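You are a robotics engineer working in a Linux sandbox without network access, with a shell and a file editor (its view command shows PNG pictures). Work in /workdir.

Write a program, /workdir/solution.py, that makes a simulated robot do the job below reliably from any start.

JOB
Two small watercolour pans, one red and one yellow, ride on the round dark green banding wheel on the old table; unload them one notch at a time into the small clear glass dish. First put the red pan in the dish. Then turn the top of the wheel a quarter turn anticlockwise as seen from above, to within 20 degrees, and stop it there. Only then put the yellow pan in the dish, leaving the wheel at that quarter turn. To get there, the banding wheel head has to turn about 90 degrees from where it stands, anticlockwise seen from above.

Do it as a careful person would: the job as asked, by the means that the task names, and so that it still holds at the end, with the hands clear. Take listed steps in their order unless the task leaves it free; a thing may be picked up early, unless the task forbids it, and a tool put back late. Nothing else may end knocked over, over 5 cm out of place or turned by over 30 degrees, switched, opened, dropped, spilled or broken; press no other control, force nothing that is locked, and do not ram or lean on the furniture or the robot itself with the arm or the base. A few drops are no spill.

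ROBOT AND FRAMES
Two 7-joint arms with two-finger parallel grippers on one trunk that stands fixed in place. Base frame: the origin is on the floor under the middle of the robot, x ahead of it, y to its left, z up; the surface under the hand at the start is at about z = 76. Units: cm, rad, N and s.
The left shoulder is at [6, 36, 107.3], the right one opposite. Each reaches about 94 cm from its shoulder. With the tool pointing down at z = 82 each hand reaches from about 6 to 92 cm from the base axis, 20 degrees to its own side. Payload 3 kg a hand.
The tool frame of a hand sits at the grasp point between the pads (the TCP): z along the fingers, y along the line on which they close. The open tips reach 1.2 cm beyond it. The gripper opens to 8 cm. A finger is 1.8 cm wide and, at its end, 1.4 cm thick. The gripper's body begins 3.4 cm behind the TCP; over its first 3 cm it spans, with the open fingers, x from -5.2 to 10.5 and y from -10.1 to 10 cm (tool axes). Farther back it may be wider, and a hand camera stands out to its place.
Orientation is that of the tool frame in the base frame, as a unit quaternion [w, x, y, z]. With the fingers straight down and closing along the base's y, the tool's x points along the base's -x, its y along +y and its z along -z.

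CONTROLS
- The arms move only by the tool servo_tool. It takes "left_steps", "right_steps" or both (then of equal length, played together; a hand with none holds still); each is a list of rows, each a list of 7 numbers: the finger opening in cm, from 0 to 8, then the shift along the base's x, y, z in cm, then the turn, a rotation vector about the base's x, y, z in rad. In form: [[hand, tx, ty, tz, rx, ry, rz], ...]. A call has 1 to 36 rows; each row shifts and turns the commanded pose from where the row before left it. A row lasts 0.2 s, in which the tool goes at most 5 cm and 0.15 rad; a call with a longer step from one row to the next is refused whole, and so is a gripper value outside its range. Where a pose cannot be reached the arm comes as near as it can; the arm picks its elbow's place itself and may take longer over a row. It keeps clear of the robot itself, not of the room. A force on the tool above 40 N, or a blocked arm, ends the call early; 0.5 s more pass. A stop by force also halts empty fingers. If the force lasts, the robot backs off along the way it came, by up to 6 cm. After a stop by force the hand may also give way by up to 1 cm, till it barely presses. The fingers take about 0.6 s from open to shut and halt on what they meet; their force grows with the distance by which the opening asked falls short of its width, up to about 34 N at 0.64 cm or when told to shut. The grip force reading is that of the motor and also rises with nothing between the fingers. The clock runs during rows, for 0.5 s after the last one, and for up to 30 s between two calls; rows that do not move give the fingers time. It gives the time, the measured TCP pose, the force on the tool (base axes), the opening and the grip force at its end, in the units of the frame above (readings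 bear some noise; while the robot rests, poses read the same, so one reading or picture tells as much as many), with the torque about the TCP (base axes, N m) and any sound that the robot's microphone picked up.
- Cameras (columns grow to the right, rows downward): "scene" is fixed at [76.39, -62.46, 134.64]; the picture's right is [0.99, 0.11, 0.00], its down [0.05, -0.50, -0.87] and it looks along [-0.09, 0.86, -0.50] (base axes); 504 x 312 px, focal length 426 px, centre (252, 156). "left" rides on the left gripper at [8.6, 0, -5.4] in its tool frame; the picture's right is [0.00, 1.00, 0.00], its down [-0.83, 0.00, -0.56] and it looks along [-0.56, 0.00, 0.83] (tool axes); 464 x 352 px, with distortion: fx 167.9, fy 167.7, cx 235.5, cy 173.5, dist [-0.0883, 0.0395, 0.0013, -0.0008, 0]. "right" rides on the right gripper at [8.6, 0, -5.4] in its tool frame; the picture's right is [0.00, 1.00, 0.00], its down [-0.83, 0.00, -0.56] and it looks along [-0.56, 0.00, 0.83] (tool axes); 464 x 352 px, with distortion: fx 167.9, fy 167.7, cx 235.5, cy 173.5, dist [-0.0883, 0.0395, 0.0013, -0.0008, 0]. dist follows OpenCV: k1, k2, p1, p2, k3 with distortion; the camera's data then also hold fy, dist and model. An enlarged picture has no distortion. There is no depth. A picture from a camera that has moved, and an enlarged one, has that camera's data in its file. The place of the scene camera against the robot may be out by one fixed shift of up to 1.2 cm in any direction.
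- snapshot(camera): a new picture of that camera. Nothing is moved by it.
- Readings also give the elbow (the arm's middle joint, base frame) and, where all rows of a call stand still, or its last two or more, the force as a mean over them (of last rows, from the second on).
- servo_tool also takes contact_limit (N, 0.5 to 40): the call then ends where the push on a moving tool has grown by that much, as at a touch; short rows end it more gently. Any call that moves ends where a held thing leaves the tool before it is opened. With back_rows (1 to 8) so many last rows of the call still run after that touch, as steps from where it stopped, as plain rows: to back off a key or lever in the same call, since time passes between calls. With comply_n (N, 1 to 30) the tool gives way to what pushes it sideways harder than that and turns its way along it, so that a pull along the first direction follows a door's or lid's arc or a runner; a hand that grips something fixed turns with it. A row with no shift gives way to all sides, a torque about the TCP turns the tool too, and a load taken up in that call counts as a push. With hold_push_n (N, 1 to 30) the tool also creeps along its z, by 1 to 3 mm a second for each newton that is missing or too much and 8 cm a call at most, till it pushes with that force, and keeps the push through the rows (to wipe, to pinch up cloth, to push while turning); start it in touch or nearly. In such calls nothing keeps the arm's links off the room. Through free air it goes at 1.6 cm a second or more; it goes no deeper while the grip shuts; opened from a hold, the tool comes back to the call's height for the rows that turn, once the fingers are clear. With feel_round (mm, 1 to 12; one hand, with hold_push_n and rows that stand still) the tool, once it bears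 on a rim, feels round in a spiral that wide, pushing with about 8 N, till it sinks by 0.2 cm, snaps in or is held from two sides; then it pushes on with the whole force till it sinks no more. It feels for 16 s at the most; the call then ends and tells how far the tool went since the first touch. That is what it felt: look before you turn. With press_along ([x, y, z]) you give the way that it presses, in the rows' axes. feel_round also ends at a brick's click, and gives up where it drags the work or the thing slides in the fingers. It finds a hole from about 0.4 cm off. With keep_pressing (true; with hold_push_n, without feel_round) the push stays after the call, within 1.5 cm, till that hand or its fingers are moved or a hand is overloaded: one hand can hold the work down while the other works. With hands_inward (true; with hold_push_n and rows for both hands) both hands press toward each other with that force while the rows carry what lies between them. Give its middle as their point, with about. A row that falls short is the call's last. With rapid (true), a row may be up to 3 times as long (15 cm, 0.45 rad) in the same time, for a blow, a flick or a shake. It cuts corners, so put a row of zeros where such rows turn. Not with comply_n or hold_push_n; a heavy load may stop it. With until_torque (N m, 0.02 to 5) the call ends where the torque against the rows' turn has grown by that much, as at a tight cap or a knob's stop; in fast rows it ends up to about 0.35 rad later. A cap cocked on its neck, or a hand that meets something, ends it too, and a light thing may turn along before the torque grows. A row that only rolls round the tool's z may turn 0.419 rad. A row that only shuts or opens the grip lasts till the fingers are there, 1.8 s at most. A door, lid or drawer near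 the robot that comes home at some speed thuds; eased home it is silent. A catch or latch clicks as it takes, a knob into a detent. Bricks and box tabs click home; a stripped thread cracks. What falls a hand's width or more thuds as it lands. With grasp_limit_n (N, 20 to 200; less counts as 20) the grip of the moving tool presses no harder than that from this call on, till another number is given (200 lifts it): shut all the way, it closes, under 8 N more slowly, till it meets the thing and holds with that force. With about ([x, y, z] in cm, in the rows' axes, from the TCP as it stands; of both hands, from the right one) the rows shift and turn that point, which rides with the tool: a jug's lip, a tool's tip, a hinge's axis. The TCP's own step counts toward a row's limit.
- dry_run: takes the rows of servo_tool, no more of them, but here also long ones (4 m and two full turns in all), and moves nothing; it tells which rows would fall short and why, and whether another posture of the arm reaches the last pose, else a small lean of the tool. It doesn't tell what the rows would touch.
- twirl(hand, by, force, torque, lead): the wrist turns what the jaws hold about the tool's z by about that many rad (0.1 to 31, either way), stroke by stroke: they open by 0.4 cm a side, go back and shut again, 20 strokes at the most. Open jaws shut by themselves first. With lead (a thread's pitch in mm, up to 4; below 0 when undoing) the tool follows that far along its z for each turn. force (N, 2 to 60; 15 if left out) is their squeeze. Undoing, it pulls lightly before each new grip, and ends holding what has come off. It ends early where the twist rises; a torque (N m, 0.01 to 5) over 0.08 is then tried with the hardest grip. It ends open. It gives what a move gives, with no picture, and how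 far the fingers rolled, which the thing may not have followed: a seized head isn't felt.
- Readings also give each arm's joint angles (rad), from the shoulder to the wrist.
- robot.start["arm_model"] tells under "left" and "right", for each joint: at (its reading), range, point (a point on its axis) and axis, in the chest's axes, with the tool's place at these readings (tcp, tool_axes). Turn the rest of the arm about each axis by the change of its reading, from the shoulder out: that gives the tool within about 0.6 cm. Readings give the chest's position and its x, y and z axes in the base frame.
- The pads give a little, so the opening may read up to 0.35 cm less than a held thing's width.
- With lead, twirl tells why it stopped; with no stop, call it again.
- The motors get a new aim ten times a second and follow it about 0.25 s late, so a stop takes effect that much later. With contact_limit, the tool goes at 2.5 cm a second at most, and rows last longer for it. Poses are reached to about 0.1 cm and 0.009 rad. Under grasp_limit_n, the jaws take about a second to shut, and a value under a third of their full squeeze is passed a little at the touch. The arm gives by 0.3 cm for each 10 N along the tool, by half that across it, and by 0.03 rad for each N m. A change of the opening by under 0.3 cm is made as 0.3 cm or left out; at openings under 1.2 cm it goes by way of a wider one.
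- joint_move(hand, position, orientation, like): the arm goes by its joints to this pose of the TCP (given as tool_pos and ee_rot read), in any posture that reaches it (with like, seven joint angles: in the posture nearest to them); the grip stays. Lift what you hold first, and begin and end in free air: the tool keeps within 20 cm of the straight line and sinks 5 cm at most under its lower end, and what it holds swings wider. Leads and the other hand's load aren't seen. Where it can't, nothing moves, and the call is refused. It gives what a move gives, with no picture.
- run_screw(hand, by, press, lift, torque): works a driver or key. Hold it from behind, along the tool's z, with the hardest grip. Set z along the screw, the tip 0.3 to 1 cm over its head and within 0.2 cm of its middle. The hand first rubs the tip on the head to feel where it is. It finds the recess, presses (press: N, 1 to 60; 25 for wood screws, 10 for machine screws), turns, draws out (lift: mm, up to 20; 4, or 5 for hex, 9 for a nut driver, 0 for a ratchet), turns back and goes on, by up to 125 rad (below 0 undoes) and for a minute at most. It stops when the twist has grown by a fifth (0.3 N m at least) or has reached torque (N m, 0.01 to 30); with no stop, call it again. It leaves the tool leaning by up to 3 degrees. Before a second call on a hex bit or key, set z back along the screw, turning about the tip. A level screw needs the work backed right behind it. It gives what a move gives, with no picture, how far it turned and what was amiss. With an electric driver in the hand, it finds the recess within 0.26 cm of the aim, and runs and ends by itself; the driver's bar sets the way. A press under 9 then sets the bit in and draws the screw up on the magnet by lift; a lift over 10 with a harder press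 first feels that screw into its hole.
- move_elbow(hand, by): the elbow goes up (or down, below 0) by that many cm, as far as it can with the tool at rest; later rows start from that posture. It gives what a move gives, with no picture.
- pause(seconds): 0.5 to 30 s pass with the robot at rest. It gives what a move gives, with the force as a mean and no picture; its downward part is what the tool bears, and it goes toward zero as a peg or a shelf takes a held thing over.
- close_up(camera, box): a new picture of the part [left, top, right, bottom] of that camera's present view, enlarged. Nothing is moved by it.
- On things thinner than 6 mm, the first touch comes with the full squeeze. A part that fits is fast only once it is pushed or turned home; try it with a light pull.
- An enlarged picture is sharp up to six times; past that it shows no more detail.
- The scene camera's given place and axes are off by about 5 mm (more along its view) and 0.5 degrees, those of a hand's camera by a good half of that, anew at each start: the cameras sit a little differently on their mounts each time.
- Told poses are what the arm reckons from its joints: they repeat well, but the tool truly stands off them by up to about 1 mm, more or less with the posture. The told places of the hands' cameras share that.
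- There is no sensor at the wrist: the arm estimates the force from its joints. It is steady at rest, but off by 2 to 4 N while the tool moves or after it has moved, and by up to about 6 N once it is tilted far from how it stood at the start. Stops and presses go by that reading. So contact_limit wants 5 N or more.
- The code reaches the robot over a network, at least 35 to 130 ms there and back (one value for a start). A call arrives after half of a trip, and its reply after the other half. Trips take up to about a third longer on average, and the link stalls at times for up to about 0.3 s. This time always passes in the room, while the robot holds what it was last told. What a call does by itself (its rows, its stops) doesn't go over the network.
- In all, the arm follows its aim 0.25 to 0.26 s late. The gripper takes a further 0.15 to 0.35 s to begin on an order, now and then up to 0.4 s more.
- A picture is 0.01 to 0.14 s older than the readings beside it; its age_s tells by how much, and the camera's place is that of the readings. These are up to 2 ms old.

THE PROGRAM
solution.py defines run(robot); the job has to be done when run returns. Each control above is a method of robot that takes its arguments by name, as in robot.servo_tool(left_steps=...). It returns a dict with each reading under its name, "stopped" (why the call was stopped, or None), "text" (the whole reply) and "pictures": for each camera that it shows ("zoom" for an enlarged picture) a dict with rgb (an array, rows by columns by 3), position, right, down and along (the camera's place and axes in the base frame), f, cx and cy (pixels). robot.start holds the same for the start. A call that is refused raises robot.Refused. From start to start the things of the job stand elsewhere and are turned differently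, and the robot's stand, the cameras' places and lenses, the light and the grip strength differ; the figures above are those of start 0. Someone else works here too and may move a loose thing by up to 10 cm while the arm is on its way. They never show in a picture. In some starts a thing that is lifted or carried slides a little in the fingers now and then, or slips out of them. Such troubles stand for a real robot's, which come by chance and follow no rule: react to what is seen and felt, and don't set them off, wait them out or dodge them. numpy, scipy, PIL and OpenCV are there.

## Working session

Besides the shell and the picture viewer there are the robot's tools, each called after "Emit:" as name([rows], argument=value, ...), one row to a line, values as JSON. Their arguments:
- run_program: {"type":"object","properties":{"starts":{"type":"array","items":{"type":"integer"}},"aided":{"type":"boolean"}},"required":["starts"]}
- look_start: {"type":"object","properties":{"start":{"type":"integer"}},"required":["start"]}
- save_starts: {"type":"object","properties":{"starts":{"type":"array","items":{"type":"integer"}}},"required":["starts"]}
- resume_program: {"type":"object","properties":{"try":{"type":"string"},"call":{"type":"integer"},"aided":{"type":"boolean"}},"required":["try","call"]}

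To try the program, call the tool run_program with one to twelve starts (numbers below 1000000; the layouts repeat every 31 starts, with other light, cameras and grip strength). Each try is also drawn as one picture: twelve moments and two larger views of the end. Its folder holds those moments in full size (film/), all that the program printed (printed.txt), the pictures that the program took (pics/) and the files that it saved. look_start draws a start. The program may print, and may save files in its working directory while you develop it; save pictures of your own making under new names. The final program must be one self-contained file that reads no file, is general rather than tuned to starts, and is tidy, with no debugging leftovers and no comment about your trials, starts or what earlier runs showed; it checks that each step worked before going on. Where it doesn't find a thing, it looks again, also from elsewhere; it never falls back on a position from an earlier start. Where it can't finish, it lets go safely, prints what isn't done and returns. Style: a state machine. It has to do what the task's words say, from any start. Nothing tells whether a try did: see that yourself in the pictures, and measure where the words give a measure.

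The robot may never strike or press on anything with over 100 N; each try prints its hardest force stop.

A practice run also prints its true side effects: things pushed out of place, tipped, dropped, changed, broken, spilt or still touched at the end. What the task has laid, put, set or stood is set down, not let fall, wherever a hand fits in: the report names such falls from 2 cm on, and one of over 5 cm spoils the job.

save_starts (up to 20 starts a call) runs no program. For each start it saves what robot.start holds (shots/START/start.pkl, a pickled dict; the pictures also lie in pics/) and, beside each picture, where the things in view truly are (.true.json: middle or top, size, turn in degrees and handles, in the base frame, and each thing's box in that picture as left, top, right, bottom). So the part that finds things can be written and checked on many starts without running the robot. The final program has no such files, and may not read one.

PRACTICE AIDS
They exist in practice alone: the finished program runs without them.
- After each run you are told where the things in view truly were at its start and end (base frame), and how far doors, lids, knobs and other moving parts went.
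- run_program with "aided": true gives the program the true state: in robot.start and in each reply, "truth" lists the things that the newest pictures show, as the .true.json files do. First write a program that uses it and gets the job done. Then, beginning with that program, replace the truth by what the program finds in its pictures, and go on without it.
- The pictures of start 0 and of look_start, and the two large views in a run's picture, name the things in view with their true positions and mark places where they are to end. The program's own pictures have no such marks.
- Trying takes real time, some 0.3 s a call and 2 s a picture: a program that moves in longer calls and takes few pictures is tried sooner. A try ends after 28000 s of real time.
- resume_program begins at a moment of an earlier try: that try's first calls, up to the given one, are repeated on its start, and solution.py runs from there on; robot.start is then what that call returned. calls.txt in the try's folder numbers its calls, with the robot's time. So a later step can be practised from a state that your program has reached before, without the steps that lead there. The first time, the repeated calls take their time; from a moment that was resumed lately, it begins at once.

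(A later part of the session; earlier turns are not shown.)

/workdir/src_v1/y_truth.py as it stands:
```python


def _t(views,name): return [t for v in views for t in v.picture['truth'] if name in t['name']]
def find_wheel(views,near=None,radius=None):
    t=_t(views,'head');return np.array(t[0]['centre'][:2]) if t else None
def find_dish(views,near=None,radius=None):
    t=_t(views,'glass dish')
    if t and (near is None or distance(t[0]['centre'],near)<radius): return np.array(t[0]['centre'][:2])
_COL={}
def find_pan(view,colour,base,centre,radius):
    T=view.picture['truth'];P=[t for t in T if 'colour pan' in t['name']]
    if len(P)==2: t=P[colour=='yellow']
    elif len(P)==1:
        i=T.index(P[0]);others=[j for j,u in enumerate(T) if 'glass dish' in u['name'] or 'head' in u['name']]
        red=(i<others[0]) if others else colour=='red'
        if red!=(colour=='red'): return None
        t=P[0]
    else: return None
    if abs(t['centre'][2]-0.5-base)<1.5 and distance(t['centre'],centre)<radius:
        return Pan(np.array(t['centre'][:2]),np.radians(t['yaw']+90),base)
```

```bash
cd /workdir && cat mk.sh && wc -l src/*.py && cat src/a_head.py src/b_view.py
```

```text
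#!/bin/bash
cd /workdir/src
case $1 in
 truth) cat a_head.py b_view.py c_plan.py d_arm.py e_job.py y_truth.py z_dev.py;;
 dev) cat a_head.py b_view.py b_vision.py c_plan.py d_arm.py e_job.py z_dev.py;;
 final) cat a_head.py b_view.py b_vision.py c_plan.py d_arm.py e_job.py;;
esac > ../solution.py
python3 -m py_compile ../solution.py
   83 src/a_head.py
   45 src/b_view.py
  157 src/b_vision.py
  209 src/c_plan.py
  168 src/d_arm.py
  433 src/e_job.py
   20 src/y_truth.py
   81 src/z_dev.py
 1196 total
"""Unload two watercolour pans from a banding wheel into a glass dish.

The red pan goes first, then the wheel is turned a quarter turn anticlockwise with the
fingertips, then the yellow pan follows. Lengths are in cm, angles in rad, in the base frame.
"""
from collections import Counter
from dataclasses import dataclass, field, replace

import cv2
import numpy as np
from scipy import ndimage
from scipy.spatial.transform import Rotation

TABLE_Z = 76.0
WHEEL_Z = TABLE_Z + 9.0
WHEEL_RADIUS = 9.15
FOOT_RADIUS = 7.7
DISH_FLOOR_Z = TABLE_Z + 0.6
DISH_RIM_Z = TABLE_Z + 4.2
DISH_RADIUS = 5.2
DISH_INSIDE = ((3.3, 3.85, 4.05, 4.3, 4.65), (0.6, 1.1, 1.35, 3.1, 4.2))    # radii, heights
PAN_SIZE = np.array([3.2, 2.2, 1.0])

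WORKSPACE = (np.array([75.0, 0.0]), 36.0)       # middle and half side of the square searched
TRAVEL_Z = WHEEL_Z + 4.5
TIP_GAP = 0.08
SPARE_REACH = 0.7
TOUCH_N = 7.0
QUARTER = np.pi / 2


# ---------------------------------------------------------------- geometry

def unit(angle):
    return np.stack([np.cos(angle), np.sin(angle)], -1)


def wrap(angle, period=2 * np.pi):
    return (angle + period / 2) % period - period / 2


def distance(a, b):
    return np.linalg.norm(np.asarray(a)[..., :2] - np.asarray(b)[..., :2], axis=-1)


def at(xy, z):
    xy = np.asarray(xy, float)[..., :2]
    return np.concatenate([xy, np.broadcast_to(z, xy.shape[:-1])[..., None]], -1)


def about_z(angle):
    c, s = np.cos(angle), np.sin(angle)
    return np.array([[c, -s, 0], [s, c, 0], [0, 0, 1]])


def tool_axes(yaw, lean=0.0):
    """Fingers down, leaning toward the heading yaw, and closing level across it."""
    c, s = np.cos(lean), np.sin(lean)
    return about_z(yaw) @ np.array([[-c, 0, s], [0, 1, 0], [-s, 0, -c]])


def lattice(*axes):
    return np.stack(np.meshgrid(*axes, indexing="ij"), -1).reshape(-1, len(axes))


@dataclass
class Pan:
    """A pan at rest: its middle, the heading of its long side and the height it lies on."""
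    xy: np.ndarray
    yaw: float
    base: float
    size: np.ndarray = field(default_factory=PAN_SIZE.copy)

    def gap(self, xy):
        local = np.abs((xy - self.xy) @ about_z(self.yaw)[:2, :2]) - self.size[:2] / 2
        return np.linalg.norm(np.maximum(local, 0), axis=-1)

    def turned_about(self, centre, angle):
        return replace(self, xy=centre + about_z(angle)[:2, :2] @ (self.xy - centre), yaw=self.yaw + angle)

    def points(self):
        box = lattice(np.linspace(-0.5, 0.5, 5), np.linspace(-0.5, 0.5, 5), (0, 1)) * self.size
        return box @ about_z(self.yaw).T + at(self.xy, self.base)


# ---------------------------------------------------------------- pictures

class View:
    """A picture with its camera's place and lens."""

    def __init__(self, picture):
        self.picture = picture
        self.rgb = picture["rgb"]
        self.position = np.array(picture["position"], float)
        self.axes = np.array([picture["right"], picture["down"], picture["along"]], float).T

    def moved(self, shift, turn):
        right, down, along = (turn @ self.axes).T
        return View(dict(self.picture, position=shift + turn @ self.position,
                         right=right, down=down, along=along))

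    def project(self, points):
        """Pixel coordinates; far outside the picture for points that are out of view."""
        lens = self.picture
        local = (np.asarray(points, float) - self.position) @ self.axes
        x, y = np.moveaxis(local[..., :2] / np.maximum(local[..., 2:], 1e-3), -1, 0)
        x, y = np.clip(x, -3, 3), np.clip(y, -3, 3)
        if lens.get("dist") is not None:
            k1, k2, p1, p2, k3 = lens["dist"]
            r2 = x * x + y * y
            gain = 1 + r2 * (k1 + r2 * (k2 + r2 * k3))
            x, y = (x * gain + 2 * p1 * x * y + p2 * (r2 + 2 * x * x),
                    y * gain + 2 * p2 * x * y + p1 * (r2 + 2 * y * y))
        return np.stack([lens["cx"] + lens["f"] * x, lens["cy"] + lens.get("fy", lens["f"]) * y], -1)


def close_up(robot, name, camera, point, radius):
    """An enlarged view round a point, or the plain view if the point is not in sight."""
    rim = point + at(radius * unit(np.linspace(0, 2 * np.pi, 16)), 0.0)
    pixels = camera.project(rim)
    size = np.array(camera.rgb.shape[1::-1])
    middle = (pixels.min(0) + pixels.max(0)) / 2
    half = size / 2 * np.clip((np.ptp(pixels, axis=0) / size).max(), 1 / 6, 1)
    if (middle < 0).any() or (middle > size).any() or half[0] > 0.45 * size[0]:
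        return View(robot.snapshot(camera=name)["pictures"][name])
    middle = np.clip(middle, half, size - half)
    box = [int(round(edge)) for edge in np.r_[middle - half, middle + half]]
    return View(robot.close_up(camera=name, box=box)["pictures"]["zoom"])
```

```bash
cd /workdir && cat src/b_vision.py
```

```text
class TopView:
    """A picture redrawn on a square of a level plane, as one mix of its log colours."""

    CELLS = 400

    def __init__(self, view, centre, half, z, mix):
        self.corner, self.cell = np.asarray(centre)[:2] - half, 2 * half / self.CELLS
        steps = np.arange(self.CELLS) * self.cell
        pixels = view.project(at(self.corner + lattice(steps, steps), z))
        shade = np.log(view.rgb.astype(np.float32) + 6) @ np.float32(mix)
        self.map = cv2.remap(shade, np.float32(pixels).reshape(self.CELLS, self.CELLS, 2), None,
                             cv2.INTER_LINEAR, borderValue=np.nan)

    def blurred(self, sigma):
        seen = np.isfinite(self.map)
        total, weight = (cv2.GaussianBlur(np.float32(layer), (0, 0), max(sigma / self.cell, 0.6))
                         for layer in (np.nan_to_num(self.map), seen))
        return np.where(seen, total / np.maximum(weight, 1e-3), np.nan)

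    def edges(self, points, normals, width, contrast):
        """How clearly the shade drops outward at each point, from -1 to 1; 0 where it is unseen."""
        smooth = self.blurred(width / 2)
        inside, outside = (
            ndimage.map_coordinates(smooth, np.moveaxis(places - self.corner, -1, 0) / self.cell,
                                    order=1, cval=np.nan)
            for places in (points - width * normals, points + width * normals))
        drop = np.nan_to_num(inside - outside)
        return drop / (np.abs(drop) + contrast), drop

    def peaks(self, centre, radius, count):
        """The places near the centre that stand out most from their surroundings."""
        blobs = np.nan_to_num(self.blurred(0.6) - self.blurred(1.8))
        cells = np.argwhere((blobs == ndimage.maximum_filter(blobs, int(1.5 / self.cell))) & (blobs > 0))
        cells = cells[distance(self.corner + cells * self.cell, centre) < radius]
        return self.corner + cells[np.argsort(-blobs[tuple(cells.T)])[:count]] * self.cell


@dataclass
class Round:
    """The look of a round thing: its circles from the top down, and how it differs from the table."""
    radii: tuple
    heights: tuple
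    mix: tuple
    contrast: float
    greatest: float

    NORMALS = unit(np.linspace(0, 2 * np.pi, 72, endpoint=False))

    def outline(self, view, trials):
        """The outline in the plane of the top, for trials of (x, y, apparent size)."""
        eye = view.position
        shrink = (eye[2] - self.heights[0]) / (eye[2] - np.array(self.heights))
        middles = eye[:2] + (trials[:, None, :2] - eye[:2]) * shrink[:, None]
        radii = trials[:, 2:] * shrink * self.radii
        outermost = (middles @ self.NORMALS.T + radii[..., None]).argmax(1)
        rows = np.arange(len(trials))[:, None]
        return middles[rows, outermost] + radii[rows, outermost, None] * self.NORMALS

    def match(self, view, top, trials, width):
        """For each trial, how much of the outline shows as an edge of the right kind."""
        clearness, drop = top.edges(self.outline(view, trials), self.NORMALS, width, self.contrast)
        return (clearness * (np.abs(drop) < self.greatest)).mean(1)

    def search(self, views, centre, half):
        """The best place within a square, from any number of views, and its lead over any other."""
        step = 0.8 if half > 20 else 0.5
        steps = np.arange(-half, half + 0.1, step)
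        trials = at(centre + lattice(steps, steps), 1.0)
        tops = [TopView(view, centre, half + self.radii[0] + 3, self.heights[0], self.mix) for view in views]
        scores = sum(self.match(view, top, trials, step + 0.1) for view, top in zip(views, tops))
        best = trials[np.argmax(scores), :2]
        return best, scores.max() - scores[distance(trials, best) > self.radii[0]].max(initial=0)

    def fit(self, view, centre, half):
        """The apparent (x, y, size) of the thing near a place, or None if it is not there."""
        centre, _ = self.search([view], centre, half)
        top = TopView(view, centre, self.radii[0] + 3, self.heights[0], self.mix)
        best, span = at(centre, 1.0), np.arange(-3, 4)
        for step, width in ((0.25, 0.35), (0.1, 0.2), (0.03, 0.1)):
            trials = best + lattice(span, span, span / self.radii[0] / 2) * step
            scores = self.match(view, top, trials, width)
            best = trials[np.argmax(scores)]
        return best if scores.max() > 0.35 else None


WHEEL = Round((WHEEL_RADIUS, WHEEL_RADIUS), (WHEEL_Z, WHEEL_Z - 1.3), (-1.5, 0.5, 0.5), 0.2, np.inf)
DISH = Round((5.16, 4.5, 3.8), (DISH_RIM_Z, TABLE_Z + 1.3, TABLE_Z), (-0.5, 1.0, -0.5), 0.012, 0.11)


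@dataclass
class Face:
    """The look of a level rectangle on a pan: its size, its height and how it differs from its border."""
    size: tuple
    height: float
    mix: tuple
    contrast: float
    pan_size: np.ndarray

    SIDES = np.array([(1, 0), (0, 1), (-1, 0), (0, -1)])

    def match(self, top, trials, width):
        """For trials of (x, y, yaw), how well each of the four sides shows."""
        normals = np.repeat(self.SIDES[:, None], 7, axis=1)
        points = (normals + normals[..., ::-1] * np.linspace(-0.8, 0.8, 7)[:, None]) * self.size / 2
        ahead = unit(trials[:, 2])
        turns = np.stack([ahead, ahead[:, ::-1] * (-1, 1)], 1)[:, None]
        clearness, _ = top.edges(trials[:, None, None, :2] + points @ turns, normals @ turns,
                                 width, self.contrast)
        return clearness.mean(2)

    def fits(self, view, base, centre, radius):
        """The likeliest pans with this face up within a circle, with their sides' sharp and soft edges."""
        z, span = base + self.height, np.arange(-3, 4)
        for xy in TopView(view, centre, radius + 3, z, self.mix).peaks(centre, radius, 3):
            top = TopView(view, xy, 5.0, z, self.mix)
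            best = np.r_[xy, 0.0]
            for step, turns, width in ((0.4, np.arange(0, 180, 15), 0.4), (0.15, 5 * span, 0.22),
                                       (0.06, 2 * span, 0.14), (0.02, 0.6 * span, 0.11)):
                trials = best + lattice(step * span, step * span, np.radians(turns))
                sides = self.match(top, trials, width)
                best = trials[np.argmax(sides.mean(1) + sides.min(1))]
            if distance(best, centre) < radius:
                yield (Pan(best[:2], best[2], base, self.pan_size),
                       np.vstack([self.match(top, best[None], width) for width in (0.11, 0.4)]))


PAINTS = {"red": Face((2.87, 1.87), 1.1, (0.5, -1.0, 0.5), 0.08, PAN_SIZE),
          "yellow": Face((2.87, 1.87), 1.1, (0.0, 1.0, -1.0), 0.08, PAN_SIZE)}

BARE_FACES = [Face(size[:2], size[2], (-0.3, 0.0, 1.3), 0.2, size)
              for size in PAN_SIZE[[[0, 1, 2], [0, 2, 1], [1, 2, 0]],]]


def likeliest(fits, least_score):
    score, pan = max(fits, key=lambda fit: fit[0], default=(0, None))
    return pan if score > least_score else None


def find_pan(view, colour, base, centre, radius):
    """The pan of this colour, lying paint up on the height base within a circle, or None."""
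    return likeliest([(edges[0].min(), pan) for pan, edges in PAINTS[colour].fits(view, base, centre, radius)],
                     0.42)


def find_overturned(view, base, centre, radius, others):
    """A pan that shows a bare white face upward, and is not a side of one of the others, or None."""
    outlines = [cv2.convexHull(np.float32(view.project(replace(pan, size=pan.size + (0.8, 0.8, 0)).points())))
                for pan in others]

    def is_new(pan):
        pixel = view.project(at(pan.xy, base + pan.size[2])).tolist()
        return all(cv2.pointPolygonTest(outline, pixel, False) < 0 for outline in outlines)

    return likeliest([((edges.mean() + edges.min(1).mean()) / 2, pan) for face in BARE_FACES
                      for pan, edges in face.fits(view, base, centre, radius) if is_new(pan)], 0.45)
```

```bash
cd /workdir && cat src/c_plan.py src/d_arm.py
```

```text
# ---------------------------------------------------------------- planning

def finger_points(opening):
    x, side, depth, z = FINGER_GRID
    thickness = np.clip(1.2 - 0.5 * z, 1.4, 2.6)
    return np.c_[x, side * (opening / 2 + depth * thickness), z]


def body_points():
    span = np.linspace(-10.2, 10.2, 21)
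    narrow = (-2.2, 0, 2.2)
    parts = [lattice((-1.8, 0, 1.8), span, (-3.4,)),
             lattice((-2.3, 2.3), span, (-6.0,)),
             lattice((-3.1, 3.1), span, (-9.0,)),
             lattice((-5.25, -3.0), narrow, (-4.3, -8.0)),
             at(4.6 * unit(np.linspace(0, 2 * np.pi, 16)), -10.0)]
    camera = ((9.4, -4.8), (10.9, -6.9), (7.4, -6.1), (8.4, -5.4), (5.5, -7.4))
    return np.vstack(parts + [lattice((x,), narrow, (z,)) for x, z in camera])


BODY = body_points()
FINGER_GRID = lattice((-0.9, 0, 0.9), (-1, 1), (0, 0.5, 1), (1.2, 0.4, -0.4, -1.1, -1.8, -2.6, -3.4)).T


@dataclass
class Layout:
    """What stands on the table, as a map of heights that a hand must stay above."""
    wheel: np.ndarray
    dish: np.ndarray = None
    pans: tuple = ()
    wheel_radius: float = WHEEL_RADIUS

    def height(self, xy, margin):
        top = np.where(distance(xy, self.wheel) < self.wheel_radius + margin, WHEEL_Z, TABLE_Z)
        if self.dish is not None:
            r = distance(xy, self.dish)
            wall = TABLE_Z + np.interp(r + margin, *DISH_INSIDE)
            top = np.where(r < DISH_RADIUS + margin, np.maximum(top, wall), top)
        for pan in self.pans:
            top = np.where(pan.gap(xy) <= margin, np.maximum(top, pan.base + pan.size[2]), top)
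        return top

    def lowest(self, spots, axes, points, margin, above=0.0):
        """How low the TCP may come at each spot before these tool points get too near."""
        offsets = points @ axes.T
        tops = self.height(spots[:, None] + offsets[:, :2], margin)
        return (tops + above - offsets[:, 2]).max(1)

    def lowest_hand(self, spots, axes, opening, margin):
        return np.maximum(self.lowest(spots, axes, BODY, 0.9, 0.35),
                          self.lowest(spots, axes, finger_points(opening), margin))

    def clears(self, position, axes, points, margin, above=0.0):
        return self.lowest(position[None, :2], axes, points, margin, above)[0] <= position[2]


@dataclass
class Move:
    """A planned pose of the hand, with the opening that the fingers have there."""
    position: np.ndarray
    yaw: float
    lean: float
    opening: float
    cost: float

    @property
    def axes(self):
        return tool_axes(self.yaw, self.lean)


@dataclass
class Grasp(Move):
    width: float        # of the pan, between the two sides that are taken
    across: float       # the same along the line on which the fingers close
    skew: float         # the angle between the two

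    @property
    def hover(self):
        return self.position - 4.0 * self.axes[:, 2]


@dataclass
class Release(Move):
    flaw: float         # grows with how far the pan has still to drop, and how close another lies


@dataclass
class Hold:
    """A pan in the fingers: its points and its upward axis in the tool frame, and its size."""
    points: np.ndarray
    up: np.ndarray
    width: float
    height: float


LEANS = np.radians(np.arange(-32, 33, 4))
LEAD = 0.6


def tip_depth(lean):
    return 1.2 * np.cos(lean) + 0.9 * abs(np.sin(lean))


def plan_grasp(arm, pan, layout, wanted_lean=0.0, wanted_lead=0.0):
    """The best way to take a pan by two opposite sides, or None.

    The hand comes and leaves along its fingers. The lead is how far the pan's middle stands
    ahead of them. Where room is tight they open less, stay higher and pass things more closely.
    """
    side, skew, lean, lead, tight = lattice(
        range(4), np.radians([0, -10, 10, -20, 20, -30, 30, -45, 45]), LEANS,
        (0, -LEAD, LEAD, -1.1, 1.1), range(4)).T
    slack, lift, margin, penalty = np.array([(1.8, 0.0, 0.3, 0.0), (1.3, 0.0, 0.3, 0.5), (0.8, 0.0, 0.3, 1.0),
                                             (0.6, 0.35, 0.05, 6.0)])[tight.astype(int)].T
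    width, length = np.where(side % 2, pan.size[1::-1, None], pan.size[:2, None])
    across = width * np.cos(skew) + length * np.abs(np.sin(skew))
    yaw = pan.yaw + (side + 1) * QUARTER + skew
    twist = arm.twist(pan.xy, yaw)
    cost = (2 * np.abs(lean - wanted_lean) + np.abs(lean) + 0.5 * twist ** 2 + 2 * width * np.abs(skew)
            + np.abs(lead - wanted_lead) + 0.3 * length + penalty)
    usable = (np.abs(twist - arm.middle_twist) < arm.twist_span) & (np.abs(lead) < length / 2 - 0.3)
    under_head, corners = replace(layout, wheel_radius=FOOT_RADIUS), pan.points()
    for i in np.flatnonzero(usable)[np.argsort(cost[usable])]:
        position = at(pan.xy - lead[i] * unit(yaw[i]), pan.base + tip_depth(lean[i]) + TIP_GAP + lift[i])
        grasp = Grasp(position, yaw[i], lean[i], across[i] + slack[i], cost[i], width[i], across[i], skew[i])
        axes, fingers = grasp.axes, finger_points(grasp.opening)
        if (under_head.clears(position, axes, fingers, margin[i])
                and layout.clears(position, axes, BODY, 0.6 + margin[i], 0.35)
                and layout.clears(grasp.hover, axes, np.r_[fingers, (corners - position) @ axes], margin[i])
                and arm.spare_reach(position, axes) >= SPARE_REACH):
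            return grasp
    return None


def hold_of(pan, grasp, width):
    """The hold that a grasp gives; a pan taken askew comes square as far as the width tells."""
    squared = width < (grasp.width + grasp.across) / 2
    held = replace(pan, yaw=pan.yaw + grasp.skew * squared)
    return Hold((held.points() - grasp.position) @ grasp.axes, grasp.axes[2], width, pan.size[2])


def plan_release(arm, hold, layout, spots, floor, spot_cost):
    """The pose that brings the held pan lowest and most nearly level over one of the spots."""
    lean, twist = lattice(LEANS, np.radians(np.arange(-80, 81, 10))).T
    yaw = arm.bearing(spots.mean(0)) + twist
    tilt = np.arccos(np.clip([tool_axes(0, angle)[2] @ hold.up for angle in lean], -1, 1))
    pose_cost = tilt + 0.5 * np.abs(lean) + 0.3 * twist ** 2
    opening = hold.width + 0.5
    best = None
    for i in np.argsort(pose_cost):
        if best is not None and pose_cost[i] + 0.2 > best.cost:
            break
        axes = tool_axes(yaw[i], lean[i])
        offsets = hold.points @ axes.T
        tcp = spots - offsets.mean(0)[:2]
        near = arm.spare_reach(at(tcp, floor - offsets[:, 2].min()), axes) >= SPARE_REACH
        if tilt[i] > np.radians(33) or not near.any():
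            continue
        tcp = tcp[near]
        z = np.maximum(layout.lowest_hand(tcp, axes, opening, 0.15),
                       layout.lowest(tcp, axes, hold.points, 0.2))
        fall = z + offsets[:, 2].mean() - floor - hold.height / 2
        flaw = fall + 2 * np.maximum(0, fall - 0.7)
        for pan in layout.pans:
            room = pan.gap(tcp[:, None] + offsets[:, :2]).min(1)
            flaw += np.interp(room, (0.1, 0.2, 0.7), (1.5, 0.7, 0.0))
        cost = pose_cost[i] + flaw + spot_cost(spots[near], yaw[i])
        k = np.argmin(cost)
        if best is None or cost[k] < best.cost:
            best = Release(at(tcp[k], z[k]), yaw[i], lean[i], opening, cost[k], flaw[k])
    return best


def plan_dish_release(arm, hold, layout):
    """A place on the dish's floor; in an empty dish, one that leaves room for the next pan."""
    offsets = lattice(*[np.arange(-2.25, 2.26, 0.25)] * 2)
    spots = layout.dish + offsets[distance(offsets, (0, 0)) <= 2.3]
    empty = all(distance(pan.xy, layout.dish) > DISH_RADIUS for pan in layout.pans)

    def spot_cost(spots, yaw):
        if empty:
            return 2.0 * np.abs(1.75 - (spots - layout.dish) @ unit(yaw))
        return 0.1 * distance(spots, layout.dish)

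    return plan_release(arm, hold, layout, spots, DISH_FLOOR_Z, spot_cost)


def plan_turn(arm, layout, angle):
    """Where to set the shut fingers on the wheel so that they can ride round by the angle."""
    ahead = arm.bearing(layout.wheel)
    stages = np.linspace(0, angle, 5)
    moves = []
    for radius, aside, twist in lattice((7.0, 6.0, 5.0), np.radians(np.arange(-90, 91, 10)),
                                        np.radians([0, -15, 15])):
        path = layout.wheel + radius * unit(ahead + np.pi - angle / 2 + aside + stages)
        yaw = ahead - angle / 2 + twist
        room = min((pan.gap(path[0]) for pan in layout.pans), default=9.0)
        for lean in LEANS[LEANS >= 0]:
            z = WHEEL_Z + tip_depth(lean)
            if all(arm.spare_reach(at(xy, z), tool_axes(yaw + stage, lean)) >= SPARE_REACH
                   for xy, stage in zip(path, stages)):
                if layout.lowest_hand(path[:1], tool_axes(yaw, lean), 0, 1.0)[0] <= z + 0.01:
                    cost = (3 * lean + 0.5 * abs(aside) + abs(twist) + 0.3 * (7 - radius)
                            + 0.3 * max(0, 4 - room))
                    moves.append(Move(at(path[0], z), yaw, lean, 0.0, cost))
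                break
    return min(moves, key=lambda move: move.cost, default=None)


# ---------------------------------------------------------------- the arms

STILL = (np.zeros(3), np.zeros(3))


class Arm:
    """One arm with its gripper and its camera."""

    def __init__(self, robot, name):
        self.robot, self.name = robot, name
        self.reading = robot.start
        self.opening = 8.0
        self.mount_error = np.zeros(3)      # of the camera's place, in the tool frame
        model = robot.start["arm_model"][name]
        joints = np.array(model["point"])
        tool_z = np.array(model["axis"][6])
        wrist = np.array(model["tcp"]) - joints[5]
        chest = np.array(robot.start["chest axes"]).T
        self.shoulder = robot.start["chest position"] + chest @ joints[0]
        self.length = np.linalg.norm(joints[3] - joints[0]) + np.linalg.norm(joints[5] - joints[3])
        self.hand_length = abs(wrist @ tool_z)
        self.wrist_offset = np.linalg.norm(np.cross(wrist, tool_z))
        wrist_range = np.array(model["range"][6]) * np.sign(tool_z[2])
        self.middle_twist, self.twist_span = wrist_range.mean(), np.ptp(wrist_range) / 2 - 0.4
        self.camera = View(robot.start["pictures"][name]).moved(-self.position @ self.axes, self.axes.T)

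    @property
    def position(self):
        return np.array(self.reading[self.name + "_tool_pos"], float)

    @property
    def axes(self):
        w, x, y, z = self.reading[self.name + "_ee_rot"]
        return Rotation.from_quat([x, y, z, w]).as_matrix()

    @property
    def width(self):
        return self.reading[self.name + "_width"]

    def bearing(self, xy):
        dx, dy = np.asarray(xy)[:2] - self.shoulder[:2]
        return np.arctan2(dy, dx)

    def twist(self, xy, yaw):
        """The hand's heading against the arm's, counted the way that the wrist turns to it."""
        return self.middle_twist + wrap(yaw - self.bearing(xy) - self.middle_twist)

    def heading(self, position, axes):
        return self.bearing(position) + self.twist(position, np.arctan2(-axes[0, 1], axes[1, 1]))

    def stands_at(self, position, axes):
        turn = Rotation.from_matrix(axes @ self.axes.T).magnitude()
        return np.linalg.norm(position - self.position) < 0.6 and turn < 0.08

    def trust_less(self):
        """Plan with less of the reach and of the wrist's range from now on."""
        self.length -= 0.4
        self.twist_span *= 0.85

    def spare_reach(self, position, axes):
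        """How much further the arm could stretch with the tool in this pose."""
        to_shoulder = self.shoulder - (position - self.hand_length * axes[:, 2])
        along = to_shoulder @ axes[:, 2]
        across = np.linalg.norm(np.cross(to_shoulder, axes[:, 2]), axis=-1)
        return self.length - np.hypot(along, across - self.wrist_offset)

    def servo(self, rows, **options):
        """Play rows of (shift, turn); True if they all ran."""
        opening = float(np.clip(self.opening, 0, 8))
        steps = [[opening, *map(float, shift), *map(float, turn)] for shift, turn in rows]
        for first in range(0, len(steps), 36):
            self.reading = self.robot.servo_tool(**{self.name + "_steps": steps[first:first + 36]},
                                                 **options)
            if self.reading["stopped"]:
                return False
        return True

    def move(self, position, axes=None, pace=3.0, **options):
        """Go in a straight line, easing in and out; pace is the longest step in cm."""
        axes = self.axes if axes is None else axes
        shift = np.asarray(position, float) - self.position
        swing = self.heading(position, axes) - self.heading(self.position, self.axes)
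        tilt = Rotation.from_matrix(about_z(-swing) @ axes @ self.axes.T).as_rotvec()
        span = max(np.linalg.norm(shift) / pace, np.hypot(swing, np.linalg.norm(tilt)) / 0.12)
        shares = np.ones(max(1, int(np.ceil(span))))
        if span > 2:
            shares = np.r_[0.3, 0.7, shares[1:], 0.7, 0.3]
        done = np.r_[0, np.cumsum(shares / shares.sum())][:, None]
        turned = Rotation.from_rotvec(done * (0, 0, swing)) * Rotation.from_rotvec(done * tilt)
        return self.servo(zip(np.diff(done * shift, axis=0), (turned[1:] * turned[:-1].inv()).as_rotvec()),
                          **options)

    def rise(self, z):
        return self.position[2] > z - 0.3 or self.move(at(self.position, z), pace=1.5)

    def travel(self, position, axes, pace=3.0):
        """Go to a pose in free air by way of a height that clears the wheel and its pans."""
        above = at(position, max(position[2], TRAVEL_Z))
        if self.rise(TRAVEL_Z) and self.move(above, axes, pace) and position[2] < TRAVEL_Z:
            self.move(position, axes, pace, contact_limit=2 * TOUCH_N)

    def lower(self, position, axes):
        """Come down softly, correcting the last few millimetres, till there or in touch."""
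        way = position - self.position
        free = self.move(position - 0.5 * way / np.linalg.norm(way), axes, 0.5, contact_limit=TOUCH_N)
        for _ in range(3):
            gap = self.position[2] - position[2]
            if not free or gap < 0.05:
                break
            free = (self.move(position, axes, 0.25, contact_limit=TOUCH_N)
                    and self.position[2] - position[2] < 0.7 * gap)

    def grip(self, opening):
        self.opening = opening
        self.servo([STILL])

    def park(self):
        spot = np.array([42.0, np.sign(self.shoulder[1]) * 36.0, 108.0])
        if np.linalg.norm(spot - self.position) > 3:
            self.rise(TRAVEL_Z + 4)
            self.move(spot, tool_axes(0), 4.0)

    def corrected(self, view):
        return view.moved(self.axes @ self.mount_error, np.eye(3))

    def snapshot(self):
        return self.corrected(View(self.robot.snapshot(camera=self.name)["pictures"][self.name]))

    def close_up(self, point, radius):
        """An enlarged view of the hand camera round a point."""
        camera = self.corrected(self.camera.moved(self.position, self.axes))
        return self.corrected(close_up(self.robot, self.name, camera, point, radius))

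    def look_down(self, point, radius, height=14.0, aside=0.0):
        """Bring the camera above a point, as steeply as the reach allows, and look at it."""
        yaw = self.bearing(point) + aside
        z = max(point[2] + height, TRAVEL_Z)
        for back, lean in lattice(np.arange(0.45 * (z - point[2]) - 2, 30, 2), LEANS[8:12]):
            position, axes = at(point[:2] - back * unit(yaw), z), tool_axes(yaw, lean)
            if self.spare_reach(position, axes) >= SPARE_REACH + 0.5:
                break
        self.travel(position, axes)
        return self.close_up(point, radius)

    def calibrate(self, thing, xy):
        """Look at a round thing from three sides, and find both its place and the camera's.

        A camera that is off on its mount shows the thing shifted, in a way that turns with the
        hand, and at a wrong size. Returns the thing's place, or None if the looks do not agree.
        """
        z = thing.heights[0]
        self.mount_error = np.zeros(3)
        terms, sums = [], []
        for aside in (0.6, -0.6, 0.0):
            view = self.look_down(at(xy, z), thing.radii[0] + 4, aside=aside)
            seen = thing.fit(view, xy, 3.0)
            if seen is None:
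                return None
            terms.append(np.c_[self.axes, -np.eye(3, 2)])
            sums.append((view.position - at(seen, z)) / seen[2] - view.position + (0, 0, z))
        terms, sums = np.vstack(terms), np.concatenate(sums)
        solution = np.linalg.lstsq(terms, sums, rcond=None)[0]
        if np.abs(terms @ solution - sums).max() > 0.4 or np.abs(solution[:3]).max() > 2.0:
            return None
        self.mount_error = solution[:3]
        return solution[3:]
```

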